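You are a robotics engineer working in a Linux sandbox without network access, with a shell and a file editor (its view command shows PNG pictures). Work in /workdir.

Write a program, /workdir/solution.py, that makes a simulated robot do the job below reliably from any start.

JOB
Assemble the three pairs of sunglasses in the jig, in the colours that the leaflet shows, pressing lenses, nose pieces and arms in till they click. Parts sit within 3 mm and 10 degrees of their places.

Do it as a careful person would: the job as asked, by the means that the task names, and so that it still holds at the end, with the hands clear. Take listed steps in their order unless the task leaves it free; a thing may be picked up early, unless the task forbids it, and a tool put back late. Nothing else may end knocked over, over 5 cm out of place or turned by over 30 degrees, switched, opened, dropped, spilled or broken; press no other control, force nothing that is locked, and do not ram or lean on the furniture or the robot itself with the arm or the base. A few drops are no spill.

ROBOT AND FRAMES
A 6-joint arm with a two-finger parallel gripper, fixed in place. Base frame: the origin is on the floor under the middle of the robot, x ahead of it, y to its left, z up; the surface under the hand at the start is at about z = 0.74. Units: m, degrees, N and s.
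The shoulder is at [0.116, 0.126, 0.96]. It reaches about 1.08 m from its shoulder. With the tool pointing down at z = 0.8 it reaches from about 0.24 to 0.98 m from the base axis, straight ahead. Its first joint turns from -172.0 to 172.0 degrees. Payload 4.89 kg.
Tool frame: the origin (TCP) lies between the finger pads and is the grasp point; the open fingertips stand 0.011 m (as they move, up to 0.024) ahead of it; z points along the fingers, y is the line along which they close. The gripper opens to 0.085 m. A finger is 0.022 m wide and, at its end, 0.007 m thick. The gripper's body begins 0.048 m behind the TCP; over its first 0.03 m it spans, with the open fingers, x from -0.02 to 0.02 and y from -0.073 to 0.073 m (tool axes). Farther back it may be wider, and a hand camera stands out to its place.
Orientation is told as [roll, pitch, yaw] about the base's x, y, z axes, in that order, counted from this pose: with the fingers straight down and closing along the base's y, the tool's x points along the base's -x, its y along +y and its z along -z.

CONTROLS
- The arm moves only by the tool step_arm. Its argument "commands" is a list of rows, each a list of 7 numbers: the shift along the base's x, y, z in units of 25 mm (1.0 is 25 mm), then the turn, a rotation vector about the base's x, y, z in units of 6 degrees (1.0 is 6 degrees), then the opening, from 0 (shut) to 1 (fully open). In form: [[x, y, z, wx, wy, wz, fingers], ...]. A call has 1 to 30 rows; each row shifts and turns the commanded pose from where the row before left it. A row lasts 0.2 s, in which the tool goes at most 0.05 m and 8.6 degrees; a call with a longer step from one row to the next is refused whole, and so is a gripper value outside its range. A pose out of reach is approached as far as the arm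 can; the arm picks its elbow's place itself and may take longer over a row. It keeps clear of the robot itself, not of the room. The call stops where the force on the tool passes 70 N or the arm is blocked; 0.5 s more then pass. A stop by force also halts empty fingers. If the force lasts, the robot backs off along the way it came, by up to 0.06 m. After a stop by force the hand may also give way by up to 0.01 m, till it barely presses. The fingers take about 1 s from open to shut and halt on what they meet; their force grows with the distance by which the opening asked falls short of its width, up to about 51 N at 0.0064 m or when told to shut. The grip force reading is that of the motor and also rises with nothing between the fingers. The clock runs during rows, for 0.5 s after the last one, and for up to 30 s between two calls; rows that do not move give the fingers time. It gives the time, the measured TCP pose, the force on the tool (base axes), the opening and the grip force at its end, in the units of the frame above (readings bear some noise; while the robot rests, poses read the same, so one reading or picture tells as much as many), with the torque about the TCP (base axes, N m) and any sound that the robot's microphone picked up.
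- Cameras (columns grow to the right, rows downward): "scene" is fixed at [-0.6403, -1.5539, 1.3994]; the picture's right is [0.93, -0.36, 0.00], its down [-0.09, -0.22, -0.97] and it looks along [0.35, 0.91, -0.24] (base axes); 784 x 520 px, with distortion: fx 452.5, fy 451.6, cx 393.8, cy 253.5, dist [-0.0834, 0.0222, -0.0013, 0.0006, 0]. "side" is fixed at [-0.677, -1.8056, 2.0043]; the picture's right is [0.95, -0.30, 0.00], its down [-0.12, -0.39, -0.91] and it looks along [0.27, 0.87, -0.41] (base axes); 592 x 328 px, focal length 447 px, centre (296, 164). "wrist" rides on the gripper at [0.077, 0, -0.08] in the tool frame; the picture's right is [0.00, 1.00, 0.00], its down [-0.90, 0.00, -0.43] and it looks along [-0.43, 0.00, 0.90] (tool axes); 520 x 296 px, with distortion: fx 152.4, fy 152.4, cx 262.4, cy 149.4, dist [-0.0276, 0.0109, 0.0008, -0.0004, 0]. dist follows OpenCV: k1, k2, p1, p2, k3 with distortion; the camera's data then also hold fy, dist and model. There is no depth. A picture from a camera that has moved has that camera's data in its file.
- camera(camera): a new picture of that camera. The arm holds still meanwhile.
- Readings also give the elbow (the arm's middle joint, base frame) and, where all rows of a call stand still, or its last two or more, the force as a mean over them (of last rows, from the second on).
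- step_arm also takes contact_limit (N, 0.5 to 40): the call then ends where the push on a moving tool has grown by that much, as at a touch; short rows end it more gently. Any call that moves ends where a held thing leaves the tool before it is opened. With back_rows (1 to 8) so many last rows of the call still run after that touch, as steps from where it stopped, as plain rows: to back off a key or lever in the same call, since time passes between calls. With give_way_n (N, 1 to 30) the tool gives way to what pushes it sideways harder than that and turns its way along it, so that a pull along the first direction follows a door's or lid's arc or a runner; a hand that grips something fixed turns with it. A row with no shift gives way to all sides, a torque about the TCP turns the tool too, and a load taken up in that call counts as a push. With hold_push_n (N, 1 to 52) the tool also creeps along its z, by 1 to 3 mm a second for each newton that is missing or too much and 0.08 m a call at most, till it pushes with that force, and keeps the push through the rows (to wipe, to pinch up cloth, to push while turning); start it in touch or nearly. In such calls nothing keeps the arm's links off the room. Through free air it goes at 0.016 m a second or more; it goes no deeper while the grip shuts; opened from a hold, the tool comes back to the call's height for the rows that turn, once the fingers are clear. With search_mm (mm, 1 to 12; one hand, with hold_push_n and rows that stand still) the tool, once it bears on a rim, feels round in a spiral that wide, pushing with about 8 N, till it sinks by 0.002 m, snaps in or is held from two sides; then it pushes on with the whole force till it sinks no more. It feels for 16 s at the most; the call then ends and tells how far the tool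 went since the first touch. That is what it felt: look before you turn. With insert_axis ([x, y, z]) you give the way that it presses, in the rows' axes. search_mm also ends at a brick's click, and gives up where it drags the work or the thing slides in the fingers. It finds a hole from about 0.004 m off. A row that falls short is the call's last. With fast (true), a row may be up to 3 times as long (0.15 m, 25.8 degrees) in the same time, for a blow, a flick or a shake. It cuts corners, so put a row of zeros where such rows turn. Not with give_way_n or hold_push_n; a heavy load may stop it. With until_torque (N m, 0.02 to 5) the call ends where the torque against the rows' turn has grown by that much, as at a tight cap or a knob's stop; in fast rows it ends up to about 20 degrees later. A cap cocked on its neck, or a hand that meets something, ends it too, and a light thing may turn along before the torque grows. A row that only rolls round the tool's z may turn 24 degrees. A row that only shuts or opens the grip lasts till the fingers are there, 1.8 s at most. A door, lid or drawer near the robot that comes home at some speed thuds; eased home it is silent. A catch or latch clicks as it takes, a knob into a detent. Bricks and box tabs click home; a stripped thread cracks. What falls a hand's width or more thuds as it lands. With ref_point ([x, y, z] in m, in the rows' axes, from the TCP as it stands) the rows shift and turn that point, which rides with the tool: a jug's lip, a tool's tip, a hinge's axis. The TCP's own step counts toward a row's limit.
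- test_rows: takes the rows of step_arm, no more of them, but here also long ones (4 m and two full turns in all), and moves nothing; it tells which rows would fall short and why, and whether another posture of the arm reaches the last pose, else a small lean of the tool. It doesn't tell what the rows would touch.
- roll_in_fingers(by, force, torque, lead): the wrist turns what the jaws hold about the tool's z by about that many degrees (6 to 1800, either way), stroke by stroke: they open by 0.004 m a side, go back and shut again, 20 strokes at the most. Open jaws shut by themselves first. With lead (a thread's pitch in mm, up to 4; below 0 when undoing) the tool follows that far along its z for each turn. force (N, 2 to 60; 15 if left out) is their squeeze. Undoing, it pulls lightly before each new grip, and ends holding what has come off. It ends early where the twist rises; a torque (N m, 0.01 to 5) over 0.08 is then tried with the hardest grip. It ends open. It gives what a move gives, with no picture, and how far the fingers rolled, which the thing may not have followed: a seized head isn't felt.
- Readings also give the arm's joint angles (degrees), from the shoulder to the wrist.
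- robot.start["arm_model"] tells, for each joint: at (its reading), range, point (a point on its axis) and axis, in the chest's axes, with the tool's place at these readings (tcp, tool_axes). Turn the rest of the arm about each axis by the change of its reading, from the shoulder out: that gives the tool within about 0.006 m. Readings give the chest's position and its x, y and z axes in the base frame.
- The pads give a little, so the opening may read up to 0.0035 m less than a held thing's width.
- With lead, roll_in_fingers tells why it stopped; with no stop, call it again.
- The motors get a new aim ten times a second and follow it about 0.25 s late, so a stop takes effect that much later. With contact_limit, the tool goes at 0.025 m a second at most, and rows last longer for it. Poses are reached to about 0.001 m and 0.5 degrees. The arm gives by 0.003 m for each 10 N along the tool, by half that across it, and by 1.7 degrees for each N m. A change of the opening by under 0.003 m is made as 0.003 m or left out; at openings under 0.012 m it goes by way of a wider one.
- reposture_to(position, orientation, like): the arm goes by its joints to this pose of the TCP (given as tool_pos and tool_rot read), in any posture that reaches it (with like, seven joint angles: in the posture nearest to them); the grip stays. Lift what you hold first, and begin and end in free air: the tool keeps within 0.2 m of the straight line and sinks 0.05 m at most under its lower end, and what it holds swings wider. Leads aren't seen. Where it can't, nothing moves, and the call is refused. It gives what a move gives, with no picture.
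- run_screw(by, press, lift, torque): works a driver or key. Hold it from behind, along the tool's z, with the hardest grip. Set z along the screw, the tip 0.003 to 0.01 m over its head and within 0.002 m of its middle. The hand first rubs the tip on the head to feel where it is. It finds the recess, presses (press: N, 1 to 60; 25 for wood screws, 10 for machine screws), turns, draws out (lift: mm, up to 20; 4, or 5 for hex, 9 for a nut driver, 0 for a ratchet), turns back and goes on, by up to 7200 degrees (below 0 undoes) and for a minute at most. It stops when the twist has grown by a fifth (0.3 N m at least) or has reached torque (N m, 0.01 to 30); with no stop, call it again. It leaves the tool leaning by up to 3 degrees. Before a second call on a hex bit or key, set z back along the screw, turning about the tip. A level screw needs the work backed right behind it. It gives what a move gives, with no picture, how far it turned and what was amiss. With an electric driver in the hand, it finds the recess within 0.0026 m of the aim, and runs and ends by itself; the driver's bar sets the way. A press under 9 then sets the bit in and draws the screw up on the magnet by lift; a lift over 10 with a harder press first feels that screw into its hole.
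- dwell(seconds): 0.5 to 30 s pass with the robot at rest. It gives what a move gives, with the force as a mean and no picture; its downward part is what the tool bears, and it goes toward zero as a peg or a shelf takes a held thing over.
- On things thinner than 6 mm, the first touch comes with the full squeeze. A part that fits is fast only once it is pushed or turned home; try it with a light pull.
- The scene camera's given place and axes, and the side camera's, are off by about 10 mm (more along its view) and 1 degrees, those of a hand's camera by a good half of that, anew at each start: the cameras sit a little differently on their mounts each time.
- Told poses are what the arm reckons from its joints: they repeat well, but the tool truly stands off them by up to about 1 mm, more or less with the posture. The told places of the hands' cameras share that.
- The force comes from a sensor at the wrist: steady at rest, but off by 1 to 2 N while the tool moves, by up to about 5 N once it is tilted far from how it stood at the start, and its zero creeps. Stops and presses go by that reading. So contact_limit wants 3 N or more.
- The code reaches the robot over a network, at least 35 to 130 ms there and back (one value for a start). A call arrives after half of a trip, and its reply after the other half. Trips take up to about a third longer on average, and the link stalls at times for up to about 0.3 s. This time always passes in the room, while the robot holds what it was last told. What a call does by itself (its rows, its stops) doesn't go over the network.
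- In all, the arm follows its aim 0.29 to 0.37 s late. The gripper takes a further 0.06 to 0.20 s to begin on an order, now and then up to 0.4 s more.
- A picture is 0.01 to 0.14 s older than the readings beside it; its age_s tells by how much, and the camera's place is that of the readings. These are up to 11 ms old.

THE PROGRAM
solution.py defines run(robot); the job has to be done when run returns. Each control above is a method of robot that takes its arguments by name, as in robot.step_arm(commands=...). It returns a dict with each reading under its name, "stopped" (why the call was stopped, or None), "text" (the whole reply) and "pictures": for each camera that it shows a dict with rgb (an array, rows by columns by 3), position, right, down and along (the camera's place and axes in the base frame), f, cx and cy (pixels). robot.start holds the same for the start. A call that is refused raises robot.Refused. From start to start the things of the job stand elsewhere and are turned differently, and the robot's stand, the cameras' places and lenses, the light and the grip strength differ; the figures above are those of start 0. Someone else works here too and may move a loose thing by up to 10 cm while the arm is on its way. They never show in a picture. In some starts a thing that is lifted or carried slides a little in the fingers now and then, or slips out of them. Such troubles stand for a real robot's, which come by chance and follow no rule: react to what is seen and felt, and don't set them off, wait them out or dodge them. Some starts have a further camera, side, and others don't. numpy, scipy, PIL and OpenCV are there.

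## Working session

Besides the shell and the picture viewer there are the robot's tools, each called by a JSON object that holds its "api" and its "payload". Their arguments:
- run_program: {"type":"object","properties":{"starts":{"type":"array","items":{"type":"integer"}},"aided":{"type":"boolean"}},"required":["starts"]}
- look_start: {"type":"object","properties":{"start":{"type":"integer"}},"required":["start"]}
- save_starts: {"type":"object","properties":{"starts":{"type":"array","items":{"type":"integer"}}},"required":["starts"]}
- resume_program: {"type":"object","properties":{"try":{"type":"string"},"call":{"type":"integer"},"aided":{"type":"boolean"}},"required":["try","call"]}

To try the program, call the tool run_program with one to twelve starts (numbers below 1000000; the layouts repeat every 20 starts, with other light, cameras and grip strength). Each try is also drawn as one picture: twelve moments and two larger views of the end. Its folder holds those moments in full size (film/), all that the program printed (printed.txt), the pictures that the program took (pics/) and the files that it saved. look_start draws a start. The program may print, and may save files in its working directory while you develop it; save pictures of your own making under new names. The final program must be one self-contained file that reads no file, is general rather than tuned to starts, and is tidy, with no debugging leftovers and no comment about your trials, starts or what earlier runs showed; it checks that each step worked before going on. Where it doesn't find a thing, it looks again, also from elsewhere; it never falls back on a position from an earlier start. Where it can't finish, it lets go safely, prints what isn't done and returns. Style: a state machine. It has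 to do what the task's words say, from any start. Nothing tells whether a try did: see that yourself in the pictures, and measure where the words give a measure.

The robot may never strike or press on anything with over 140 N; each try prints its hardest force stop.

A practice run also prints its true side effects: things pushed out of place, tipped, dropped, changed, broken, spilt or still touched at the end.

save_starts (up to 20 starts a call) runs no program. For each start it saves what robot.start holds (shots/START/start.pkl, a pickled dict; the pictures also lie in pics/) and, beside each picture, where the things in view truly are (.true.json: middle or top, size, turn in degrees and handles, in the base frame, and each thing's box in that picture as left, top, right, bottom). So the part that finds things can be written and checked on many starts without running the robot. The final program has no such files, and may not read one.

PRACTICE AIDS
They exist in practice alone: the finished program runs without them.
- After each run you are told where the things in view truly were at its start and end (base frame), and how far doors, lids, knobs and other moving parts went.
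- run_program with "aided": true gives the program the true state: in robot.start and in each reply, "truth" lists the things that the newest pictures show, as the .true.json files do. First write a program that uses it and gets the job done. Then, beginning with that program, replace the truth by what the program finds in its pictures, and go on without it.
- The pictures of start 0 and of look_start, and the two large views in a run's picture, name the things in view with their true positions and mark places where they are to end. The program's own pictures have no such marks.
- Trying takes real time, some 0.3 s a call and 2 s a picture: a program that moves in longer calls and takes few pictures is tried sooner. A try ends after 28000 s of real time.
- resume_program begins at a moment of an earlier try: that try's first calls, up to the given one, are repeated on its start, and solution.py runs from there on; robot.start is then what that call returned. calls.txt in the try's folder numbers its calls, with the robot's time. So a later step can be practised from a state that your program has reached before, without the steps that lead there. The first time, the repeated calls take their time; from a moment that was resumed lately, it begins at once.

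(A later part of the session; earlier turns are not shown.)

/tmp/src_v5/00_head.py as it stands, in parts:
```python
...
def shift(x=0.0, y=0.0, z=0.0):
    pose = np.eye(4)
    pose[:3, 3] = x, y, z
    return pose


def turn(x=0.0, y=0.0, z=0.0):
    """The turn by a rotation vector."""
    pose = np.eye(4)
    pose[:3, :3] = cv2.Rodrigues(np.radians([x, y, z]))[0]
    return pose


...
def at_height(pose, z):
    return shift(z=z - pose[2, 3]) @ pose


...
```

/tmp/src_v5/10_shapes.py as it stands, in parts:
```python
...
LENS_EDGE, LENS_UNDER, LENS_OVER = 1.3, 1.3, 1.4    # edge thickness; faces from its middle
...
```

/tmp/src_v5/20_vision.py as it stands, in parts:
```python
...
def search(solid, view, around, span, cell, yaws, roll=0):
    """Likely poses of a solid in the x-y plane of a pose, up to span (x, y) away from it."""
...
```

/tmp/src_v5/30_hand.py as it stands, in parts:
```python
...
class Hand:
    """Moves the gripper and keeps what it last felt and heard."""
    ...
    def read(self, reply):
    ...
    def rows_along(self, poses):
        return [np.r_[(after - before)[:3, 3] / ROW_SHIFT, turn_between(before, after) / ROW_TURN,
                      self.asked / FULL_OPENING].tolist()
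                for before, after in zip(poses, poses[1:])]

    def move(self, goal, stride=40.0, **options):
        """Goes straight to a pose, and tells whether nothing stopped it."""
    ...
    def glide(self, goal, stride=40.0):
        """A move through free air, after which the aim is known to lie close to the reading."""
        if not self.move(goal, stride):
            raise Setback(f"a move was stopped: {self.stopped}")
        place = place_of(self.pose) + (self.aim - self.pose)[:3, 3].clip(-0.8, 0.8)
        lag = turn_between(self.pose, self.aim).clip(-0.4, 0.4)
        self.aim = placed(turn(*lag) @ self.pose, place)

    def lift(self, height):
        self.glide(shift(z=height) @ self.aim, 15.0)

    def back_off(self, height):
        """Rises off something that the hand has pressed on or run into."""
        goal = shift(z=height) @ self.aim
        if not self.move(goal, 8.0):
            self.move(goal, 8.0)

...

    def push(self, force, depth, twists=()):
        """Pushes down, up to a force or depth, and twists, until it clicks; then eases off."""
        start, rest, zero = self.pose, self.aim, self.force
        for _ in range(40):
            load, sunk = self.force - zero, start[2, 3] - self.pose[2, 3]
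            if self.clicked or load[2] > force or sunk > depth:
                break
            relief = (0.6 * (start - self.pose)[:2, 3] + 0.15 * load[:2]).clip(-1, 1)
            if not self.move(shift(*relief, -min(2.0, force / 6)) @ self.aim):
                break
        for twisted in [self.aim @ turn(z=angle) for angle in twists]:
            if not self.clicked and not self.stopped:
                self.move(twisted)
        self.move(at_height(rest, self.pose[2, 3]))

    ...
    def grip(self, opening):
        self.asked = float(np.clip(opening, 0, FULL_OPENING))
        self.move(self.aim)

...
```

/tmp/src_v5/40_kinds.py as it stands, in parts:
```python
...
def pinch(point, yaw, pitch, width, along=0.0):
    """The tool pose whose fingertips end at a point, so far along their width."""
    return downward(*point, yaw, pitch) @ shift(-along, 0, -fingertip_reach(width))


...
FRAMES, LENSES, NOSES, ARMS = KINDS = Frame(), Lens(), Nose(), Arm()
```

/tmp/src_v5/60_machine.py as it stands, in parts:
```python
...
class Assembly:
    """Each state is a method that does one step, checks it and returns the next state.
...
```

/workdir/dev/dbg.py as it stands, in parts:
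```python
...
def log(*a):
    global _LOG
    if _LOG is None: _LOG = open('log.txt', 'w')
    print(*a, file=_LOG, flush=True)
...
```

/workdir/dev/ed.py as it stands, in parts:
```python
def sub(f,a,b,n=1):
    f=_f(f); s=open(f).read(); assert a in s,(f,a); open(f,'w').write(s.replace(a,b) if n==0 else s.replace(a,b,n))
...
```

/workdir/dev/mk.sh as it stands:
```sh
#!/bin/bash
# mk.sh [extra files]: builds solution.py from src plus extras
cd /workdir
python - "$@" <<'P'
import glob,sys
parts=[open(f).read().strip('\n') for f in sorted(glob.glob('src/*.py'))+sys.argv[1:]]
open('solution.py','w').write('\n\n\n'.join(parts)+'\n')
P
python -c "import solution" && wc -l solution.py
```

```bash
cd /workdir && cat src/40_kinds.py; cat dev/x8.py; cat dev/dbg.py; cat dev/presses.py
```

```text
# ---------------------------------------------------------------- the four kinds of part

@dataclass(eq=False)
class Grip:
    tool: np.ndarray        # the tool's pose in the part's axes
    width: float
    opening: float          # on the way in
    cost: float
    direct: bool = True     # otherwise the part has to be set down and gripped anew
    grounded: bool = False  # the fingertips go down onto what the part lies on
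    twist: tuple = (0, 0, 0)    # how the jaws turn the part as they shut on it
    lie: float = 0.0        # how far the part is rolled about its y when it is set down

    def resembles(self, tool):
        return apart(self.tool, tool) < 5 and abs(np.diag(inverse(self.tool) @ tool)).min() > 0.99


def pinch(point, yaw, pitch, width, along=0.0):
    """The tool pose whose fingertips end at a point, so far along their width."""
    return downward(*point, yaw, pitch) @ shift(-along, 0, -fingertip_reach(width))


def sine(angle):
    return np.sin(np.radians(abs(angle)))


def is_level(pose):
    return tilt_of(pose) < 0.8


def is_standing(pose):
    return pose[2, 1] > 0.9


def is_on_edge(pose):
    return abs(pose[2, 0]) > 0.7


def roll_of(pose):
    """The turn about its own y that would bring a part's z uppermost."""
    return np.degrees(np.arctan2(pose[2, 0], pose[2, 2]))


class Kind:
    """How a kind of part is found, gripped and fitted."""

    palette = PLASTICS
    unlit_share = 30            # the percentage of it that is likely to be free of glints
    symmetries = (0,)
    rolls = (0,)                # the ways up in which it can lie, as turns about its y
    can_stand = False           # on its end, by itself
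    mistakes = [np.eye(4)]      # changes of its pose that leave its outline much the same
    spread = LEVEL
    least_quality = 0.68
    doubt = 0.08                # what falls short of that by so much is worth a closer look
    squeeze = 20.0              # how far the fingers are told to close beyond its width
    lift = 28.0
    detent = 0.0                # how far over its seat it rests until it is pressed in
    play = 1.5                  # how much higher still it may seem, having slid in the fingers
    top, straddle = 0.0, 0.0    # the height at which it is pressed, and the opening for that
    most_askew = 6.0            # how far it may be turned in its seat before it is pressed
    twists = ()                 # the turns that help it in under the fingertips
    bulge = 0.0                 # how far its underside stands out beyond its edges
    store_looks = ((210, 0, 15),)       # a look is the camera's distance, a yaw and a pitch
    swings = (0, 80, -40)               # each new look at a thing comes from another side

    def swung(self, looks, attempt):
        return np.add(looks, (0, self.swings[attempt % len(self.swings)], 0))

    def is_plausible(self, colour, shades):
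        return any(has_hue(shade, self.palette.get(colour, (1, 1, 1))) for shade in shades)

    def store(self, bench):
        """The middle of the place where parts of this kind are kept."""
        return apply(bench.jig, [0, 200, 0])

    def hideouts(self, bench):
        """The spots at which it may be missed unless they are looked at closely."""
        return []

    def close_looks(self, pose):
        return (150, 0, -5), (160, -90, -8), (155, -60, 20)

    def rests(self, bench, part):
        """Where a part that is awkward to grip can be set down."""
        return [bench.jig @ shift(x, y) @ turn(z=yaw) @ shift(*-self.solid.middle[:2])
                for x in (-100, 20) for y in (220, 320, 420) for yaw in range(0, 360, 90)]

    def former_rest(self, bench, pose):
        """Where a part that was taken from a pose can be put back."""
        return pose

    def lying(self, rest, roll):
        """The pose of a part that is set down rolled, on the same ground."""
        rolled = self.solid.rolled(roll)
        sunk = self.solid.floor - apply(rolled, self.solid.points)[:, 2].min()
        return shift(z=sunk) @ rest @ rolled

    def edge_grips(self, pose, ys):
        """Grips across the faces of a part that stands on edge, to set it down so that it tips."""
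        width, roll = self.solid.face - self.solid.floor, roll_of(pose)
        for (rank, y), yaw, gap, (z, grounded) in itertools.product(
                enumerate(ys), (90, -90), (14, 6), self.edge_depths):
            middle = shift(0, y, self.solid.middle[2]) @ turn(y=roll)
            yield Grip(middle @ pinch((0, 0, z), yaw, 0, width), width, width + gap,
                       14 + rank + z - gap / 3, direct=False, grounded=grounded,
                       twist=(0, wrapped(roll, 90), 0), lie=-48 * np.sign(roll))

    def guesses(self, bench, view, spot, span):
        """Likely poses of parts that lie on the table or on what stands there."""
        guesses = []
        for roll, height in itertools.product(self.rolls, (PLATE_TOP / 2, POST_TOP)):
            plane, found = shift(*spot[:2], bench.table + height), []
            likely = search(self.solid, view, plane, (span, span), *self.raster, roll)
            for pose in leading(likely, 12):
                middle = apply(pose, self.solid.middle)
                ray = place_of(view.pose) - middle
                rise = (apply(bench.settled(self, pose), self.solid.middle) - middle)[2]
                if -12 < rise < 22:
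                    found.append(bench.settled(self, shift(*ray * rise / ray[2]) @ pose))
            guesses += found[:9 // len(self.rolls) + 1]
        return guesses

    def slants(self, bench, views, spot, span, guesses):
        """Fits that are free to tilt."""
        slanted = [fit(self.solid, guess, views, LOOSE) for guess in guesses]
        for count, reaches in ((3, WIDE), (1, WIDE), (2, FINE), (1, FINE)):
            slanted += [fit(self.solid, pose @ mistake, views, LOOSE, reaches)
                        for pose in leading(slanted, count) for mistake in self.mistakes]
        return slanted

    def credited(self, bench, views, seen):
        """A sighting, with what speaks for or against it besides the edges."""
        return seen

    def sightings(self, bench, views, spot, span, earlier):
        """A tilt shows poorly, so a part lies as guessed unless a slant fits clearly better."""
        guesses = earlier + self.guesses(bench, views[-1], spot, span)
        found = [fit(self.solid, guess, views, self.spread, CLOSE) for guess in guesses]
        for seen in self.slants(bench, views, spot, span, guesses) if len(views) > 1 else ():
            skin = apply(seen.pose, np.vstack([self.solid.points, self.solid.body]))
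            gap = np.percentile(skin[:, 2] - bench.ground(self, skin), 2)
            if -5 < gap < 8 and (self.can_stand or not is_standing(seen.pose)):
                found.append(Sighting(seen.pose, seen.quality - 0.08))
        return [self.credited(bench, views, seen) for seen in found]

    def sight_held(self, view, pose):
        return fit(self.outline, pose, [view], self.in_hand, WIDE, view.fingertips())


class Frame(Kind):
    """Held by the peg on its bridge, and laid between the locators."""

    name, solid, outline, raster = "frame", FRAME, FRAME, (2.0, range(0, 360, 6))
    seats = [np.eye(4)]
    in_hand = (3, 1, 0.1, 0.3, 0.3, 10)

    def guesses(self, bench, view, spot, span):
        return [guess @ turn(z=yaw) for guess in super().guesses(bench, view, spot, span)
                for yaw in (0, 180)]

    def grips(self, pose):
        for pitch, yaw in itertools.product((0, -12, -18, -24), range(0, 360, 15)):
            point = (0, PEG_Y, RIM_TOP + 1.0 + 5 * sine(pitch))
            yield Grip(pinch(point, yaw, pitch, PEG_WIDTH, 6 * bool(pitch)), PEG_WIDTH, 14, -pitch,
                       direct=is_level(pose))

    def socket_grips(self):
        """Tool poses that hold it by an empty socket, whatever else has been fitted to it."""
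        return [pinch((side * SOCKET_X, SOCKET_Y, RIM_TOP + 1.0 + 5 * sine(pitch)), yaw, pitch,
                      SOCKET_LONG, -6 * np.sign(pitch))
                for side, yaw, pitch in itertools.product(SIDES, (0, 180), (0, 28, -28))]

    def sight_strayed(self, views, nest):
        """Its pose, if it clearly shows beside its nest rather than in it."""
        found = search(FRAME, views[-1], nest, (40, 40), 2.0, range(-40, 41, 4))
        seen = best_fit(FRAME, leading(found, 3), views, LEVEL, CLOSE)
        stray = np.linalg.norm(apply(seen.pose - nest, FRAME.points), axis=1).max()
        nested = fit(FRAME, nest, views, np.divide(STEADY, 10), FINE)
        return seen.pose if stray > 4.5 and seen.quality > nested.quality + 0.08 else None


class Lens(Kind):
    """Held by its edges, let into its rim and pressed in with the fingertips."""

    name, solid, outline, raster = "lens", LENS, LENS_FACE, (1.5, range(0, 180, 10))
    seats = [shift(side * RIM_X, 0, LENS_SEAT) for side in SIDES]
    palette, unlit_share, symmetries = TINTS, 15, (0, 180)
    store_looks = (160, -90, -8), (165, -90, 20)
    in_hand = (3, 0, 0, 0, 0, 0)
    squeeze, detent, top, straddle = 4.0, 1.2, LENS_OVER, 22.0
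    most_askew, twists = 10.0, (3, 6, 0, -3, -6, -10, 10)
    bulge, least_quality = LENS_UNDER - LENS_EDGE / 2, 0.6

    # The planes in which it can lean on a post.
    LEANS = [turn(z=way) @ shift(12) @ turn(y=tilt) @ shift(out, 0, LENS_UNDER)
             for way in range(0, 360, 30) for tilt, out in ((34, 3), (24, 16))]

    def store(self, bench):
        return apply(bench.board, [0, 0, POST_TOP])

    def rests(self, bench, part):
        return [post @ shift(z=LENS_UNDER) @ turn(z=90) for post in bench.posts()]

    def guesses(self, bench, view, spot, span):
        guesses = super().guesses(bench, view, spot, span)
        for post in bench.posts():
            if apart(post, shift(*spot)) < span + 20:
                level = search(LENS, view, post @ shift(z=LENS_UNDER), (15, 15), *self.raster)
                leaning = [seen for lean in self.LEANS
                           for seen in search(LENS, view, post @ lean, (10, 8), *self.raster)]
                guesses += leading(level, 1) + leading(leaning, 6)
        return guesses

    def credited(self, bench, views, seen):
        """Its curved face can feign a slight tilt, and in a rim its edge shows poorly."""
        slight = 0.8 < tilt_of(seen.pose) < 8
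        in_rim = any(apart(seen.pose, bench.jig @ nest @ seat) < 2.5
                     for nest in NESTS for seat in self.seats)
        return Sighting(seen.pose, seen.quality - 0.06 * slight + 0.08 * in_rim)

    def sight_held(self, view, pose):
        """It is taken to be turned as it was picked up, unless another turn fits clearly better."""
        seen = super().sight_held(view, pose)
        turned = fit(LENS_FACE, pose, [view], (3, 1, 0.15, 0.2, 3, 5), WIDE, view.fingertips())
        clearly = np.linalg.norm(turn_between(pose, turned.pose)) > 4
        return turned if clearly and turned.quality > seen.quality + 0.1 else seen

    def overhang(self, pose):
        """The spot of a lens that overhangs its seat most, and the heading of its edge there."""
        edge = apply(pose, LENS.points)[:, :2]
        size = np.linalg.norm(2 * edge / [LENS_LONG, LENS_SHORT], LENS_POWER, axis=1)
        most = np.argmax(np.linalg.norm(edge, axis=1) * (1 - 1 / size))
        x, y, _ = LENS.directions[most]
        return LENS.points[most] * [1, 1, 0] - [2 * y, -2 * x, 0], np.degrees(np.arctan2(-x, y))

    def grips(self, pose):
        """One that lies flat has so low an edge that only the fingertips' corners may hold it."""
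        for yaw, side in itertools.product((0, 180, 90, -90), SIDES if tilt_of(pose) < 5 else ()):
            width = LENS_LONG if yaw % 180 else LENS_SHORT
            yield Grip(pinch((0, 0, -0.5), yaw, 12 * side, width, -10 * side), width, width + 7,
                       12.5 + (width - LENS_SHORT) / 2, direct=False, grounded=True)
        for yaw, askew, pitch, along, (depth, shallow), gap in itertools.product(
                (0, 180, 90, -90), (0, 13, -13), (0, 10, -10, 20, -20, 30, -30), (0, 4, -4, 7, -7),
                ((4.0, 0), (3.0, 1.5), (0.5, 12)), (7, 4.5)):
            width = LENS_LONG if yaw % 180 else LENS_SHORT
            grounded = depth < LENS_UNDER
            direct = is_level(pose) and width == LENS_SHORT and not pitch and not askew
            cost = shallow + 6 * (not direct) + abs(pitch) / 20 + (along / 4.5) ** 2 + (7 - gap) / 2
            if not (grounded and (pitch or tilt_of(pose) > 14)):
                yield Grip(pinch((0, 0, -depth), yaw + askew, pitch, width, along), width,
                           width + gap + abs(askew) / 4, cost + abs(askew), direct, grounded,
                           twist=(0, 0, askew))


class Nose(Kind):
    """Held across its pads and pressed onto the peg."""

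    name, solid, outline, raster = "nose piece", NOSE, NOSE, (1.2, range(0, 360, 12))
    seats = [shift(0, PEG_Y, RIM_TOP)]
    palette = {}
    spread = (20, 20, 0.3, 0.3, 0.3, 20)
    rolls, edge_depths, can_stand = (0, 90), ((-1, False), (2, False)), True
    in_hand = (3, 1, 0.15, 0.2, 0.5, 1)
    detent, top = 2.2, NOSE_HIGH
    least_quality, doubt = 0.42, 0.04

    TURNS = [turn(z=yaw) @ turn(x=nod) @ turn(y=roll) for yaw in range(0, 360, 10)
             for nod, roll in [(95, 0), *itertools.product((-18, 0, 18), range(-60, 91, 30))]]

    def hideouts(self, bench):
        return [apply(part.pose, [side * RIM_X, 0, 0])
                for part in bench.parts if part.fitted and part.kind is FRAMES for side in SIDES]

    def either_way_up(self, poses):
        return [pose @ NOSE.rolled(roll) for pose in poses for roll in (0, 180)]

    def guesses(self, bench, view, spot, span):
        return self.either_way_up(super().guesses(bench, view, spot, span))

    def sightings(self, bench, views, spot, span, earlier):
        """On edge it hardly shows which side is its top, so that is taken to be as before."""
        return [seen for seen in super().sightings(bench, views, spot, span, earlier)
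                if all(seen.pose[:2, 2] @ pose[:2, 2] > -0.8 for pose in earlier)]

    def slants(self, bench, views, spot, span, guesses):
        """On a frame it can lie in any attitude, so all of them are tried."""
        found = search_space(NOSE, views, np.r_[spot[:2], bench.table + 14], min(span + 10, 55),
                             self.TURNS)
        likely = leading([self.credited(bench, views, seen) for seen in found], 20)
        return [fit(NOSE, guess, views, LOOSE, CLOSE)
                for guess in guesses + self.either_way_up(likely)]

    def credited(self, bench, views, seen):
        """Its edges are like those of any small bar, but it is grey and has its own shades."""
        agreement, tinge = np.mean([shading(NOSE, seen.pose, view, bench.grey)
                                    for view in views], axis=0)
        return Sighting(seen.pose, seen.quality + 0.3 * (agreement - 0.8) - 4 * (tinge - 0.015))
< truncated lines 299-339 >
...n(y=roll) for end in (np.eye(4), shift(y=ARM_LONG) @ turn(z=180))
        for roll in (0, 90, 180, 270)]
    store_looks, swings = ((210, -70, 0), (210, -110, 0)), (0, 18, -18)
    lift, detent, play, least_quality = 50.0, 2.5, 4.0, 0.6

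    def is_plausible(self, colour, shades):
        """It is too thin to show its colour purely."""
        return True

    def store(self, bench):
        return apply(bench.rack, [0, 0, 110])

    def close_looks(self, pose):
        if is_standing(pose):
            return self.store_looks
        return np.add(super().close_looks(pose), (30, 0, 0))

    def rests(self, bench, part):
        if is_on_edge(part.pose):
            return super().rests(bench, part)
        across = [bench.board @ shift(24, y, POST_TOP + ARM_THICK / 2) @ turn(z=90)
                  @ turn(y=180 * (part.pose[2, 2] < 0)) for y in POST_ROWS]
        there = any(abs(pose - part.pose)[:3, :3].max() < 0.3 and apart(pose, part.pose) < 15
                    for pose in across)
        return bench.slots() if there else across

    def former_rest(self, bench, pose):
        return min(bench.slots(), key=lambda slot: abs(slot - pose).sum())

    def sightings(self, bench, views, spot, span, earlier):
        """A racked one shows poorly, but there is nothing to mistake it for."""
        if spot[2] < bench.table + RACK_TOP + 15:
            return super().sightings(bench, views, spot, span, earlier)
        guesses = [slot @ shift(y=17) @ turn(x, 0, z) @ shift(y=-17)
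                   for x in (-3, 0, 3) for z in (-2, 2)
                   for slot in bench.slots() if apart(slot, shift(*spot)) < span + 20]
        fits = [fit(RACKED_ARM, guess, views, (0.3, 0.3, 0, 2, 2, 0.1), CLOSE)
                for guess in filter(is_standing, earlier + guesses)]
        return [Sighting(seen.pose, seen.quality + 0.12) for seen in fits]

    def credited(self, bench, views, seen):
        """Any long edge looks much like a lying arm, so its hook has to show too."""
        hook = fit(ARM_HOOK, seen.pose, views, STEADY, (1.5,))
        return Sighting(seen.pose, min(seen.quality, hook.quality + 0.1))

    def sight_held(self, view, pose):
        """Its sides tell how it leans one way; seen edge-on, only its shoulder tells the other."""
        eye = view.eye(pose)
        edge_on = abs(eye[0]) > abs(eye[2])
        seen = fit(ARM, pose, [view], (0, 0.5, 0, 1, 0, not edge_on), CLOSE, view.fingertips())
        end = fit(SHOULDERS[int(eye[0] > 0)], seen.pose, [view], (0, 0, 0, 0, 10, 0), WIDE,
                  view.fingertips())
        return Sighting(end.pose if edge_on and end.quality > 0.5 else seen.pose, seen.quality)

    def grips(self, pose):
        if is_standing(pose):
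            for yaw, pitch in itertools.product((90, -90), (0, 12, -12, 24, -24)):
                tool = inverse(UPRIGHT) @ pinch((0, -2, 105), yaw, pitch, ARM_THICK) @ shift(z=10)
                yield Grip(tool, ARM_THICK, 17, 3.0 * (yaw < 0) + abs(pitch) / 4)
            return
        if is_on_edge(pose):
            yield from self.edge_grips(pose, (62, 48, 76, 34, 90, 20))
            return
        face, twist = turn(y=roll_of(pose)), (0, wrapped(roll_of(pose), 90), 0)
        for y, pitch in itertools.product((66, 60), (45, 38, 52)):
            yield Grip(face @ pinch((0, y, -5), 90, pitch, 9), 9, 22, abs(pitch - 45) / 7,
                       direct=False, twist=twist)
        for y, yaw, gap in itertools.product((62, 48, 76, 34, 90, 20), (90, -90), (14, 6)):
            width = np.interp(y, (8.5, 100), (12, 7.2))
            yield Grip(face @ pinch((0, y, -1), yaw, 0, width), width, width + gap,
                       abs(y - 62) / 7 + (14 - gap) / 2, direct=False, grounded=True, twist=twist)


FRAMES, LENSES, NOSES, ARMS = KINDS = Frame(), Lens(), Nose(), Arm()
_r = Hand.read
_F = []
_EV = []
def _log(*a):
    if not _F: _F.append(open('log.txt', 'w'))
    print(*a, file=_F[0], flush=True)
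def _read(self, l):
    _r(self, l)
    ex = [t[:72] for t in l['text'].split('\n') if t.startswith(('heard', 'stopped'))]
    dt = l['t'] - getattr(self, 't', l['t']); self.t = l['t']
    m = re.search(r'limit at (\d+)', l['text'])
    _EV.append((dt, self.opening - getattr(self, 'asked', 22), int(m.group(1)) if m else 0, l['force'][2], 'snap' in l['text']))
    _log(f'{dt:.1f}', (np.array(l['tool_pos']) * 1000).round(1), l['tool_rot'], 'F', l['force'], 'o', round(self.opening, 1), l['finger_force'], *ex)
Hand.read = _read
_rng = np.random.default_rng(1)
def cycle(hand, seat, width, mode, force=46):
    onto = seat @ shift(*_rng.uniform(-0.6, 0.6, 2)) @ pinch((0, 0, LENS_OVER), 90 + _rng.uniform(-2, 2), 0, width)
    hand.asked = width
    if not hand.move(shift(z=4) @ onto): hand.glide(shift(z=4) @ onto)
    del _EV[:]; zero = hand.force; start = hand.pose
    ok = hand.move(shift(z=-8) @ hand.aim, 4.0)
    n = 0
    def give():
        if mode == 'adapt' and hand.opening > hand.asked + 0.3: hand.asked = hand.opening + 3
        if mode == 'fixed' and hand.asked == width and (hand.force - zero)[2] > 12: hand.asked += 4
    while ok and n < 10 and (hand.force - zero)[2] < force:
        give(); relief = (0.6 * (start - hand.pose)[:2, 3] + 0.15 * (hand.force - zero)[:2]).clip(-1, 1)
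        ok = hand.move(shift(*relief, -2 - (n > 3)) @ hand.aim); n += 1
    for p in [hand.aim @ turn(z=a) for a in (6, -6)]:
        if ok: give(); ok = hand.move(p)
    ev = list(_EV)
    hand.back_off(onto[2, 3] + 6 - hand.aim[2, 3])
    return sum(e[0] > 1.4 for e in ev[1:]), max(abs(e[1]) for e in ev), max(e[2] for e in _EV), any(e[4] for e in ev)
VARIANTS = [(19, 'adapt'), (19, 'fixed')]
def run(robot):
    hand = Hand(robot); hand.asked = 22; hand.lift(8)
    res = {v: [] for v in VARIANTS}
    for k in range(8):
        seat = shift(*[(705.2, 13.2), (620.1, 13.4)][k < 3], 753.6) @ turn(z=-90)
        for v in VARIANTS:
            _log('==', k, v); res[v].append(cycle(hand, seat, *v))
    for v, r in res.items(): print(v, ' '.join(f"{a}/{b:.0f}/{c}{'S' * d}" for a, b, c, d in r))


# ======== development hooks
import pickle as _pk, time as _time
np.set_printoptions(precision=1, suppress=True, linewidth=170)
_LOG = None
_SHOTS = []
def log(*a):
    global _LOG
    if _LOG is None: _LOG = open('log.txt', 'w')
    print(*a, file=_LOG, flush=True)
def desc(T): return f"{T[:3,3]} y{yaw_of(T):.1f} t{tilt_of(T):.1f}"
def _view(self, tag=''):
    import sys
    r = self.robot.camera(camera="wrist"); pic = r["pictures"]["wrist"]; self.listen(r); 'heard' in r['text'] and log('   !! camera', re.findall("heard:.*", r["text"]))
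    tag = tag or '/'.join(sys._getframe(k).f_code.co_name for k in (3, 2, 1))
    self.truth = r.get('truth')
    with open(f'shots{len(_SHOTS) // 50:02d}.pk', 'ab') as f:
        _pk.dump(dict(tag=tag, pic=pic, p=self.pose[:3, 3] / 1000, R=self.pose[:3, :3], opening=self.opening / 1000, truth=self.truth, corr=self.correction), f)
    _SHOTS.append(tag)
    v = View(pic, self.pose, self.opening, self.correction); v.n = len(_SHOTS) - 1
    return v
Hand.view = _view
import sys as _sys
_A = [None]
def _tr(pose, name):
    T = [t for t in (getattr(_A[0].hand, 'truth', None) or []) if name in t['name']]
    if not T: return ''
    c = apply(pose, {'nose': [0, -7, 4.5], 'frame': [0, 0, 6.5], 'arm': [8.4, 68.3, 0]}.get(name, [0, 0, 0]))
    t = min(T, key=lambda t: np.linalg.norm(np.array(t['centre']) * 1000 - c))
    return f"| true-est {np.array(t['centre']) * 1000 - c} y{t['yaw']} t{t['tilt']}"
_NAMES = {id(FRAME): 'frame', id(LENS): 'lens', id(NOSE): 'nose', id(ARM): 'arm', id(LOCATORS): 'loc'}
_fit = fit
def fit(solid, guess, views, *a, **k):
    s = _fit(solid, guess, views, *a, **k); who = _sys._getframe(1).f_code.co_name
    if who in ('pick', 'sight_held', 'align', 'press', 'check', '<genexpr>', 'review', 'sight_frame'):
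        n = _NAMES.get(id(solid), 'arm'); U = inverse(UPRIGHT) if n == 'arm' else np.eye(4)
        log(f"   fit {who} {n} #{views[-1].n} q{s.quality:.2f} {desc(s.pose @ U)} d{(s.pose - guess)[:3, 3]} r{turn_between(guess, s.pose)}", _tr(s.pose, n))
    return s
def _wrap(cls, name, after):
    f = getattr(cls, name)
    def g(self, *a, **k):
        r = f(self, *a, **k); after(self, r, *a); return r
    setattr(cls, name, g)
def _miss():
    A = _A[0]
    if not A.task or A.seat is None: return ''
    goal = A.frame_pose() @ A.seat
    return f"miss {((A.hand.pose @ (A.held if A.held is not None else shift(z=23.9))) - goal)[:3, 3]}"
_wrap(Hand, 'feel', lambda h, r, *a: log('   feel', r, desc(h.pose), h.force, _miss()))
_wrap(Hand, 'push', lambda h, r, *a: log('   push', a, r, desc(h.pose), 'peak', h.peak, _miss(), setattr(h, 'peak', np.zeros(3)) or ''))
_wrap(Hand, 'grip', lambda h, r, *a: h.squeeze > 3 and log(f'   grip {h.asked:.1f} -> {h.opening:.1f} {h.squeeze}N', desc(h.pose), h.force))
def _read(h, r, reply):
    h.t = reply['t']; h.calls = getattr(h, 'calls', -1) + 1
    if h.force[2] > getattr(h, 'peak', -np.ones(3) * 99)[2]: h.peak = h.force
    for l in reply['text'].split('\n'):
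        if l.startswith('heard') or (l.startswith('stopped') and "row's line" not in l): log('   !!', l[:90], desc(h.pose), h.force, h.opening)
_wrap(Hand, 'read', _read)
_wrap(Bench, 'look_for', lambda b, r, kind, spot, span, *a: log(f'   look #{len(_SHOTS) - 1}', kind.name, spot, span, *[f"\n      {p.colour()} {p.shade * 10} q{p.quality:.2f} {desc(p.pose)} {_tr(p.pose, kind.name.split()[0])}" for p in r]))
class _Count:
    def __init__(self, robot): self.r, self.n = robot, 0
    def __getattr__(self, k):
        a = getattr(self.r, k)
        if k not in ('step_arm', 'camera', 'test_rows', 'dwell'): return a
        def g(**kw):
            self.n += 1; return a(**kw)
        return g
RESUME, MAXFAIL, MAXT = None, 20, 3500
def _dump(A, state):
    b, h = A.bench, A.hand
    ix = lambda l, x: None if x is None or x not in l else l.index(x)
    d = dict(call=A.robot.n, state=state.__name__,
             bench={k: v for k, v in vars(b).items() if k not in ('hand', 'parts')},
             hand={k: getattr(h, k) for k in ('aim', 'asked', 'mount', 'correction', 'clicked')},
             parts=[dict(vars(p), kind=KINDS.index(p.kind)) for p in b.parts], tasks=[dict(vars(t), kind=KINDS.index(t.kind), fitted=None) for t in A.tasks],
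             frames={k: ix(b.parts, p) for k, p in A.frames.items()}, part=ix(b.parts, A.part), task=ix(A.tasks, A.task), grip=A.grip and vars(A.grip),
             own={k: v for k, v in vars(A).items() if v is None or isinstance(v, (np.ndarray, int, float, bool, np.generic))})
    with open('states.pk', 'ab') as f: _pk.dump(d, f)
def _restore(A, run, call):
    with open(f'/workdir/runs/{run}/states.pk', 'rb') as f:
        d = _pk.load(f)
        while d['call'] != call: d = _pk.load(f)
    vars(A).update(d['own']); vars(A.bench).update(d['bench']); vars(A.hand).update(d['hand'])
    P = A.bench.parts = [_part(p) for p in d['parts']]
    A.tasks = [Task(**dict(t, kind=KINDS[t['kind']], fitted=_fitted(t, P, A.bench))) for t in d['tasks']]
    A.frames = {k: P[i] for k, i in d['frames'].items()}
    A.part = None if d['part'] is None else P[d['part']]; A.task = None if d['task'] is None else A.tasks[d['task']]
    A.grip = d['grip'] and Grip(**d['grip']); A.robot.n = call
    return getattr(A, d['state'])
def _begin(self):
    _A[0] = self
    self.robot = self.hand.robot = _Count(self.robot)
    return _restore(self, *RESUME) if RESUME else self.survey
def _run(self, state=None, until=None):
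    state = state or _begin(self)
    while state:
        if self.hand.t > MAXT: break
        if until and state.__name__ in until: return state
        t0 = _time.process_time(); log(f"[{self.hand.t:.0f}s c{self.robot.n}] {state.__name__} {self.task or ''}"); _dump(self, state)
        try:
            was = state; state = state()
            if was == self.plan and state == self.pick: g = self.grip; log('   grip', desc(g.tool), g.width, g.opening, round(g.cost, 1), g.direct, g.grounded, 'take', desc(self.part.pose @ g.tool))
            if was == self.review: g = self.frame_pose() @ self.seat; log('   lies', f'#{len(_SHOTS) - 1}', (self.part.pose - g)[:2, 3], round(wrapped(yaw_of(self.part.pose) - yaw_of(g)), 1), _tr(self.part.pose, self.part.kind.name.split()[0]))
            if was == self.take_stock: log('   edge', self.bench.left_edge - self.bench.jig[1, 3], desc(self.bench.leaflet), desc(self.bench.board), desc(self.bench.jig))
        except (Setback, self.robot.Refused) as trouble:
            print(f"{self.hand.t:.0f}s {state.__name__} {self.task or 'getting ready'}: {str(trouble)[:70]}"); log('   SETBACK', trouble)
            self.failed, state = state, self.finish if state == self.recover else self.recover
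            _A.append(1)
            if len(_A) > MAXFAIL: break
        if _time.process_time() - t0 > 8: log('   cpu', round(_time.process_time() - t0))
    _pk.dump(dict(jig=self.bench.jig, leaflet=self.bench.leaflet, board=self.bench.board, rack=self.bench.rack, corr=self.hand.correction, grey=self.bench.grey), open('bench.pk', 'wb'))
    self.hand.view('end')
Assembly.run = _run
def _part(p):
    p = dict(p, kind=KINDS[p['kind']])
    if 'colour' in p: p['shade'] = np.array(p['kind'].palette.get(p.pop('colour'), (1, 1, 1)))
    p.pop('sure', 0)
    return Part(**p)
def _fitted(t, P, b):
    return min((p for p in P if p.kind is KINDS[t['kind']]), key=lambda p: apart(p.pose, b.jig @ NESTS[t['nest']] @ t['seat'])) if t['done'] else None
import glob,re,collections,sys
import numpy as np
rows=[]
num=lambda s:[float(x) for x in s.split()]
for f in sorted(sum((glob.glob(f'runs/{g}/log.txt') for g in sys.argv[1:]),[])):
    T=open(f).read().split('\n'); run=f.split('/')[1]
    idx=[i for i,l in enumerate(T) if l.startswith('[')]
    for i,j in zip(idx,idx[1:]):
        if '] press' not in T[i] or 'lens' not in T[i]: continue
        m=re.search(r'lies #\d+ \[(.*?)\] (\S+)',T[i-1]); B='\n'.join(T[i:j])
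        p=re.findall(r'peak \[(.*?)\]',B); fe=re.search(r'feel True \[.*?\] y(\S+)',B)
        if not m or not p or not fe: continue
        sn=re.search(r'heard: snap \[.*?\] y(\S+)',B)
        st=re.search(r'limit at (\d+)',B)
        tw=sn and abs((float(sn[1])-float(fe[1])+180)%360-180)>0.9
        rows.append((run,np.hypot(*num(m[1])),abs(float(m[2])),max(num(x)[2] for x in p),'none' if not sn else 'twist' if tw else 'push',int(st[1]) if st else 0))
print(len(rows),collections.Counter((r[4],r[5]) for r in rows))
for name,k,bins in (('offset',1,[0,.5,1,1.5,2,3]),('askew',2,[0,2,4,6,10]),('peak',3,[0,15,20,25,30,35,40,60])):
    for a,b in zip(bins,bins[1:]):
        R=[r for r in rows if a<=r[k]<b]
        print(name,a,b,len(R),dict(collections.Counter(r[4] for r in R)),'stops',sum(r[5]>0 for r in R))
by=collections.defaultdict(list)
for r in rows: by[r[0]].append(f"{r[3]:.0f}{r[4][0] if r[4]!='push' else ''}{'!'*(r[5]>0)}")
for k in list(by)[-26:]: print(k,*by[k])
```

```bash
cd /workdir && export OMP_NUM_THREADS=1 OPENBLAS_NUM_THREADS=1 PYTHONPATH=$PYTHONPATH:dev:. && python dev/presses.py '04*' '05*' '06[0-2]*' | head -20; cat dev/cyc.py; cat > dev/x8.py <<'E'
_r = Hand.read
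_F = []
_EV = []
def _log(*a):
    if not _F: _F.append(open('log.txt', 'w'))
    print(*a, file=_F[0], flush=True)
def _read(self, l):
    _r(self, l)
    ex = [t[:72] for t in l['text'].split('\n') if t.startswith(('heard', 'stopped'))]
    dt = l['t'] - getattr(self, 't', l['t']); self.t = l['t']
    m = re.search(r'limit at (\d+)', l['text'])
    _EV.append((dt, self.opening - getattr(self, 'asked', 22), int(m.group(1)) if m else 0, l['force'][2], 'snap' in l['text']))
    _log(f'{dt:.1f}', (np.array(l['tool_pos']) * 1000).round(1), l['tool_rot'], 'F', l['force'], 'o', round(self.opening, 1), l['finger_force'], *ex)
Hand.read = _read
_rng = np.random.default_rng(1)
def cycle(hand, seat, width, mode, force=42):
    onto = seat @ shift(*_rng.uniform(-0.6, 0.6, 2)) @ pinch((0, 0, LENS_OVER), 90 + _rng.uniform(-2, 2), 0, width)
    hand.asked = width
    if not hand.move(shift(z=4) @ onto): hand.glide(shift(z=4) @ onto)
    hand.grip(width)
    del _EV[:]; zero = hand.force; start = hand.pose
    n = 0
    if mode == 'hold':
        ok = hand.move(shift(z=-5) @ hand.aim, 4.0)
        hand.read(hand.robot.step_arm(commands=hand.rows_along(4 * [hand.aim]), hold_push_n=force + 2)); hand.aim = hand.pose
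    elif mode == 'once':
        ok = hand.move(shift(z=-5) @ hand.aim, 4.0)
        poses = [shift(z=-z) @ hand.aim for z in (0, 3, 6, 8, 10, 12, 13, 13, 13, 6, 0)]
        hand.read(hand.robot.step_arm(commands=hand.rows_along(poses))); hand.aim = hand.pose
    else:
        ok = hand.move(shift(z=-8) @ hand.aim, 4.0)
        while ok and n < 10 and (hand.force - zero)[2] < force:
            if mode == 'follow': hand.asked = hand.opening
            relief = (0.6 * (start - hand.pose)[:2, 3] + 0.15 * (hand.force - zero)[:2]).clip(-1, 1)
            ok = hand.move(shift(*relief, -2 - (n > 3)) @ hand.aim); n += 1
        if mode == 'follow': hand.asked = hand.opening
    ev = list(_EV)
    hand.back_off(onto[2, 3] + 6 - hand.aim[2, 3])
    return max(e[3] for e in ev), max(abs(e[1]) for e in ev), max(e[2] for e in _EV), any(e[4] for e in ev)
VARIANTS = [(22, 'follow'), (22, 'hold'), (22, 'once'), (13, 'plain'), (7, 'plain')]
def run(robot):
    hand = Hand(robot); hand.asked = 22; hand.lift(8)
    res = {v: [] for v in VARIANTS}
    for k in range(6):
        seat = shift(*[(705.2, 13.2), (620.1, 13.4)][k < 2], 753.6) @ turn(z=-90)
        for v in VARIANTS:
            _log('==', k, v); res[v].append(cycle(hand, seat, *v))
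    for v, r in res.items(): print(v, ' '.join(f"{a:.0f}/{b:.1f}/{c}{'S' * d}" for a, b, c, d in r))
E
dev/mk.sh dev/x8.py
```

```text
285 Counter({('push', 0): 257, ('push', 70): 16, ('twist', 0): 8, ('twist', 70): 3, ('none', 0): 1})
offset 0 0.5 127 {'push': 122, 'twist': 5} stops 8
offset 0.5 1 112 {'push': 109, 'twist': 3} stops 8
offset 1 1.5 25 {'push': 25} stops 1
offset 1.5 2 18 {'push': 16, 'twist': 2} stops 1
offset 2 3 3 {'push': 1, 'none': 1, 'twist': 1} stops 1
askew 0 2 201 {'push': 198, 'twist': 2, 'none': 1} stops 14
askew 2 4 77 {'push': 70, 'twist': 7} stops 2
askew 4 6 7 {'push': 5, 'twist': 2} stops 3
askew 6 10 0 {} stops 0
peak 0 15 0 {} stops 0
peak 15 20 41 {'push': 41} stops 1
peak 20 25 77 {'push': 77} stops 3
peak 25 30 66 {'push': 66} stops 6
peak 30 35 74 {'push': 74} stops 5
peak 35 40 23 {'push': 14, 'twist': 8, 'none': 1} stops 3
peak 40 60 4 {'twist': 3, 'push': 1} stops 1
051_start73 35 27 29 27 24 38t
053_start124 38 31 17 18 20 28
053_start125 29 32 22 31 32 30
import sys,re
row=''
for l in open(sys.argv[1]):
    if l.startswith('=='):
        print(row); row=l[3:].strip()+':'; continue
    m=re.search(r'F \[.*?, .*?, (.*?)\] o (\S+) (\S+)',l)
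    if m and (float(m[1])>8 or 'limit' in l): row+=f" {float(m[1]):.0f}|{m[2]}"+('!STOP' if 'limit' in l else '')+('*' if 'snap' in l else '')
    if 'left the tool' in l: row+=' (left)'
print(row)
2239 solution.py
```

{"api": "resume_program", "payload": {"try": "064_start314", "call": 344}}

```text
start 314: the program ran to its end; ended at 887 s after 254 calls; force stops 6, the hardest at 83 N; side effects: none; picture: runs/069_start314/film.png
truly, at the start (base frame, m): black frame middle [0.586, 0.478, 0.747], turned -155.0 degrees; red frame middle [0.828, 0.28, 0.747], turned -18.0 degrees; white frame middle [0.593, 0.146, 0.747], turned 76.0 degrees; green lens middle [0.615, -0.223, 0.763], turned -90.0 degrees; green lens middle [0.675, -0.298, 0.757], turned -89.0 degrees; brown lens middle [0.615, -0.288, 0.763], turned -90.0 degrees; brown lens middle [0.779, -0.213, 0.763], turned -87.0 degrees; blue lens middle [0.695, -0.223, 0.763], turned -80.0 degrees; blue lens middle [0.753, -0.297, 0.749], turned -86.0 degrees; nose piece middle [0.853, 0.086, 0.745], turned 29.0 degrees; nose piece middle [0.543, 0.362, 0.745], turned 107.0 degrees; nose piece middle [0.513, 0.072, 0.745], turned 82.0 degrees; black arm middle [0.76, -0.411, 0.814], turned 0.0 degrees; black arm middle [0.64, -0.411, 0.814], turned 0.0 degrees; red arm middle [0.6, -0.411, 0.814], turned 0.0 degrees; red arm middle [0.72, -0.411, 0.814], turned 0.0 degrees
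truly, at the end (base frame, m): black frame middle [0.79, -0.019, 0.757], turned -90.0 degrees; red frame middle [0.704, -0.02, 0.757], turned -90.0 degrees; white frame middle [0.619, -0.02, 0.757], turned -90.0 degrees; green lens middle [0.615, -0.223, 0.763], turned -90.0 degrees; green lens middle [0.675, -0.298, 0.757], turned -89.0 degrees; brown lens middle [0.704, 0.014, 0.754], turned -89.0 degrees; brown lens middle [0.779, -0.213, 0.763], turned -87.0 degrees; blue lens middle [0.619, 0.014, 0.754], turned -92.0 degrees; blue lens middle [0.753, -0.297, 0.749], turned -86.0 degrees; black arm middle [0.76, -0.411, 0.814], turned 0.0 degrees; black arm middle [0.64, -0.411, 0.814], turned 0.0 degrees; red arm middle [0.6, -0.411, 0.814], turned 0.0 degrees; red arm middle [0.72, -0.411, 0.814], turned 0.0 degrees; white arm middle [0.68, -0.411, 0.814], turned 0.0 degrees; white arm middle [0.8, -0.411, 0.814], turned 0.0 degrees; sunglasses leaflet middle [1.049, -0.05, 0.873], turned -89.0 degrees
(22, 'follow') 45/0.8/70 47/0.4/0 47/0.4/0 47/0.4/0 46/0.4/0 48/0.4/0
(22, 'hold') 38/1.2/0 41/12.0/0 40/1.2/0 36/16.4/0 40/0.4/0 6/0.8/70
(22, 'once') 39/1.6/72 40/2.8/0 38/3.2/72 34/2.0/0 40/2.8/83 4/3.6/0
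(13, 'plain') 47/0.6/0 64/3.8/70 47/0.6/0 68/3.0/0 48/0.6/0 46/1.0/0
(7, 'plain') 47/1.0/0 46/1.0/0 48/1.0/0 49/0.6/0 48/0.6/0 44/0.2/0
```

```bash
cd /workdir; python dev/cyc.py runs/069_start314/log.txt | grep -E "follow|\(7"; grep -n -A16 "== 0 (22, 'follow')" runs/069_start314/log.txt | cut -c1-200; grep -n -A16 "== 3 (22, 'follow')" runs/069_start314/log.txt | cut -c1-200;  grep -n -A14 "== 2 (7" runs/069_start314/log.txt | cut -c1-200
```

```text
0 (22, 'follow'): 15|22.4 20|22.4 24|22.8 27|23.2 31|23.2 38|23.6 45|24.4 1|25.6!STOP*
0 (7, 'plain'): 15|6.0 19|6.0 24|6.0 29|6.0 33|6.0 40|6.0 47|6.4
1 (22, 'follow'): 17|22.0 19|22.4 24|22.4 28|22.8 33|22.8 40|23.2 47|23.6
1 (7, 'plain'): 15|7.6 18|7.6 22|7.6 27|7.6 31|7.6 38|7.6 46|8.0
2 (22, 'follow'): 12|22.4 16|22.8 20|22.8 24|23.2 28|23.2 36|23.6 41|24.0 47|24.4
2 (7, 'plain'): 14|6.0 16|6.0 20|6.0 24|6.0 29|6.0 35|6.0 42|6.4 48|6.4
3 (22, 'follow'): 14|22.0 16|22.0 20|22.4 24|22.4 28|22.8 35|23.2 42|23.2 47|23.6
3 (7, 'plain'): (left) 12|6.4 16|6.4 21|6.4 25|6.4 29|6.4 36|6.4 42|6.4 49|6.4
4 (22, 'follow'): 12|22.4 16|22.4 20|22.8 24|23.2 29|23.2 33|23.2 39|23.6 46|24.0
4 (7, 'plain'): 14|7.2 18|7.2 20|7.2 25|7.6 29|7.2 35|7.6 41|7.6 48|7.6
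5 (22, 'follow'): 14|22.4 16|22.4 20|22.8 25|22.8 29|23.2 35|23.6 42|23.6 48|24.0
5 (7, 'plain'): 9|6.8 14|6.8 18|6.8 22|6.8 24|6.8 31|6.8 37|7.2 44|7.2
3:== 0 (22, 'follow')
4-1.0 [619.8  13.3 783. ] [0.1, 0.0, -1.3] F [0.3, -0.3, 0.3] o 22.0 0.0
5-0.9 [619.9  13.1 783.1] [0.1, 0.0, -1.3] F [0.2, -0.4, 0.1] o 22.0 0.0
6-1.4 [620.   13.4 780.7] [0.2, -0.1, -1.2] F [-3.5, 0.8, 14.8] o 22.4 0.9
7-1.0 [620.   13.3 780.5] [0.3, -0.2, -1.2] F [-4.1, 2.0, 19.6] o 22.4 2.5
8-1.0 [619.9  13.7 780.3] [0.5, -0.4, -1.2] F [-2.8, 2.9, 24.0] o 22.8 3.1
9-1.0 [619.8  13.9 780.1] [0.5, -0.5, -1.2] F [-3.7, 2.7, 26.6] o 23.2 3.9
10-1.0 [619.7  14.  780. ] [0.5, -0.7, -1.2] F [-1.1, 3.9, 30.9] o 23.2 5.1
11-1.0 [619.7  14.1 779.8] [0.5, -0.8, -1.2] F [-2.3, 4.8, 38.1] o 23.6 6.5
12-1.0 [619.6  14.3 779.6] [0.5, -0.8, -1.3] F [-4.2, 5.1, 45.4] o 24.4 8.4
13-1.4 [618.9  13.  779.3] [0.3, -0.5, -1.2] F [-0.2, -1.0, 0.9] o 25.6 0.1 heard: snap stopped in row 4: the force on the tool passed its limit at 70 N (the re
14-1.7 [618.2  14.5 785.1] [0.0, 0.1, -1.4] F [0.2, -0.5, 0.1] o 25.6 0.1
15-== 0 (22, 'hold')
16-1.6 [619.8  12.8 783.2] [0.0, 0.2, -0.4] F [0.0, -0.6, 0.9] o 22.4 0.0
17-1.0 [619.8  12.8 783.2] [0.0, 0.1, -0.4] F [0.1, -0.3, 0.5] o 22.4 0.1
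18-1.2 [619.8  12.9 779.4] [0.0, 0.1, -0.4] F [0.2, -0.5, 2.8] o 22.4 0.0
19-2.2 [620.7  12.5 778. ] [-0.2, -0.1, -0.3] F [-8.1, -0.6, 38.0] o 20.8 5.3
141:== 3 (22, 'follow')
142-1.7 [705.5  12.8 781.2] [-0.2, -0.1, 0.8] F [0.5, -0.1, 0.4] o 22.0 0.0
143-0.9 [705.5  12.8 781.3] [-0.2, -0.1, 0.8] F [0.4, -0.2, 0.3] o 22.0 0.1
144-1.4 [705.7  12.7 778.7] [-0.2, -0.2, 0.8] F [-3.5, -0.5, 13.7] o 22.0 0.1
145-1.0 [705.7  12.8 778.7] [-0.2, -0.3, 0.8] F [-2.0, -0.2, 15.9] o 22.0 0.6
146-1.0 [705.7  12.9 778.5] [-0.2, -0.3, 0.8] F [-2.9, -0.2, 20.0] o 22.4 1.3
147-1.0 [705.6  12.6 778.5] [-0.2, -0.5, 0.8] F [-0.5, 0.3, 23.9] o 22.4 2.2
148-1.0 [705.6  13.  778.5] [-0.2, -0.5, 0.8] F [-2.8, 0.2, 28.4] o 22.8 2.5
149-1.0 [705.6  12.6 778.4] [-0.2, -0.6, 0.8] F [-3.5, 0.6, 35.1] o 23.2 4.1
150-1.0 [705.6  13.  778.3] [-0.3, -0.7, 0.8] F [-2.3, 0.9, 41.6] o 23.2 5.1
151-1.0 [705.5  12.9 778.2] [-0.3, -0.8, 0.8] F [-1.5, 0.6, 47.3] o 23.6 5.9
152-1.5 [701.7  13.9 783. ] [-0.2, -0.1, 0.8] F [0.6, -0.6, 0.3] o 22.0 0.1
153-== 3 (22, 'hold')
154-1.0 [705.7  13.9 781.4] [-0.2, -0.1, 0.8] F [0.3, -0.5, 0.3] o 22.0 0.2
155-1.0 [705.8  13.9 781.4] [-0.2, -0.1, 0.8] F [0.5, -0.5, 0.4] o 22.0 0.1
156-1.2 [705.9  13.8 778.7] [-0.2, -0.1, 0.8] F [-1.0, -0.1, 5.6] o 22.0 0.0
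157-2.1 [706.   13.7 775. ] [-0.1, -0.3, 0.8] F [-9.9, 0.9, 36.2] o 38.4 11.6
129:== 2 (7, 'plain')
130-1.6 [705.3  13.7 781.6] [-0.2, -0.1, 1.3] F [-0.2, -0.5, 0.3] o 6.0 0.1
131-1.0 [705.3  13.6 781.6] [-0.2, -0.1, 1.3] F [-0.3, -0.6, 0.6] o 6.0 0.0
132-1.4 [705.4  13.4 778.7] [-0.2, -0.2, 1.3] F [-3.8, 0.1, 13.7] o 6.0 0.1
133-1.0 [705.4  13.4 778.7] [-0.2, -0.3, 1.3] F [-2.2, -0.5, 15.9] o 6.0 0.0
134-1.0 [705.4  13.5 778.6] [-0.3, -0.3, 1.3] F [-3.1, -0.2, 20.4] o 6.0 0.0
135-1.0 [705.3  13.5 778.6] [-0.3, -0.5, 1.3] F [-1.8, -1.0, 24.2] o 6.0 0.0
136-1.0 [705.3  13.4 778.5] [-0.2, -0.6, 1.3] F [-1.7, 1.1, 28.6] o 6.0 0.1
137-0.9 [705.4  13.5 778.5] [-0.3, -0.5, 1.3] F [-4.9, -0.5, 35.2] o 6.0 0.0
138-1.0 [705.3  13.6 778.4] [-0.4, -0.6, 1.3] F [-3.7, -0.8, 41.7] o 6.4 0.9
139-1.0 [705.3  13.3 778.4] [-0.3, -0.7, 1.3] F [-4.4, 1.0, 48.2] o 6.4 0.9
140-1.6 [701.5  14.4 783. ] [-0.2, -0.1, 1.3] F [0.4, -0.3, 0.1] o 6.0 0.1
141-== 3 (22, 'follow')
142-1.7 [705.5  12.8 781.2] [-0.2, -0.1, 0.8] F [0.5, -0.1, 0.4] o 22.0 0.0
143-0.9 [705.5  12.8 781.3] [-0.2, -0.1, 0.8] F [0.4, -0.2, 0.3] o 22.0 0.1
```

```bash
cd /workdir && export OMP_NUM_THREADS=1 OPENBLAS_NUM_THREADS=1 PYTHONPATH=$PYTHONPATH:dev:. && python - <<'E'
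from ed import sub
sub('src/30_hand.py','''    def push(self, force, depth, twists=()):''','''    def bear(self, goal):
        """A move under load, which splays open fingers; they would jerk if told to go back."""
        if self.asked and abs(self.opening - self.asked) < 2.5:
            self.asked = self.opening
        return self.move(goal)

    def push(self, force, depth, twists=()):''')
sub('src/30_hand.py','if not self.move(shift(*relief,','if not self.bear(shift(*relief,')
sub('src/30_hand.py','self.move(twisted)','self.bear(twisted)')
sub('src/30_hand.py','self.move(at_height(rest, self.pose[2, 3]))','self.bear(at_height(rest, self.pose[2, 3]))')
E
cat > dev/x9.py <<'E'
_rng = np.random.default_rng()
_V = {}
_order = list(_rng.permutation(['A', 'B', 'C', 'D'])) + list(_rng.permutation(['B', 'C', 'D']))
_set_in, _review, _press, _bear = Assembly.set_in, Assembly.review, Assembly.press, Hand.bear
def set_in(self):
    if self.part.kind is not LENSES or self.task in _V: return _set_in(self)
    seat = self.seat; _V[self.task] = _order[len(_V)]
    off = np.r_[_rng.uniform(-1.6, 1.6), _rng.uniform(-1.2, 1.2), _rng.choice([-1, 1]) * _rng.uniform(5, 9)]
    log('   VARIANT', _V[self.task], off)
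    self.seat = seat @ shift(*off[:2]) @ turn(z=off[2])
    try: return _set_in(self)
    finally: self.seat = seat
def review(self):
    LENSES.most_askew = min(4 + self.task.nudges, 10) if _V.get(self.task) == 'D' else 10
    return _review(self)
def press(self):
    v = _V.get(self.task)
    LENSES.straddle = 7.0 if v == 'C' else 22.0
    def bear(h, goal):
        r = h.move(goal) if v == 'A' else _bear(h, goal)
        log('      bear', f'z{h.pose[2, 3]:.1f} F{h.force[2]:.0f} o{h.opening:.1f}')
        return r
    Hand.bear = bear
    try: return _press(self)
    finally: LENSES.straddle = 22.0; Hand.bear = _bear
_choose = Assembly.choose
def choose(self):
    s = _choose(self)
    return s if self.task and self.task.kind in (FRAMES, LENSES) else None
Assembly.set_in, Assembly.review, Assembly.press, Assembly.choose = set_in, review, press, choose
E
dev/mk.sh dev/dbg.py dev/x9.py
```

```text
2347 solution.py
```

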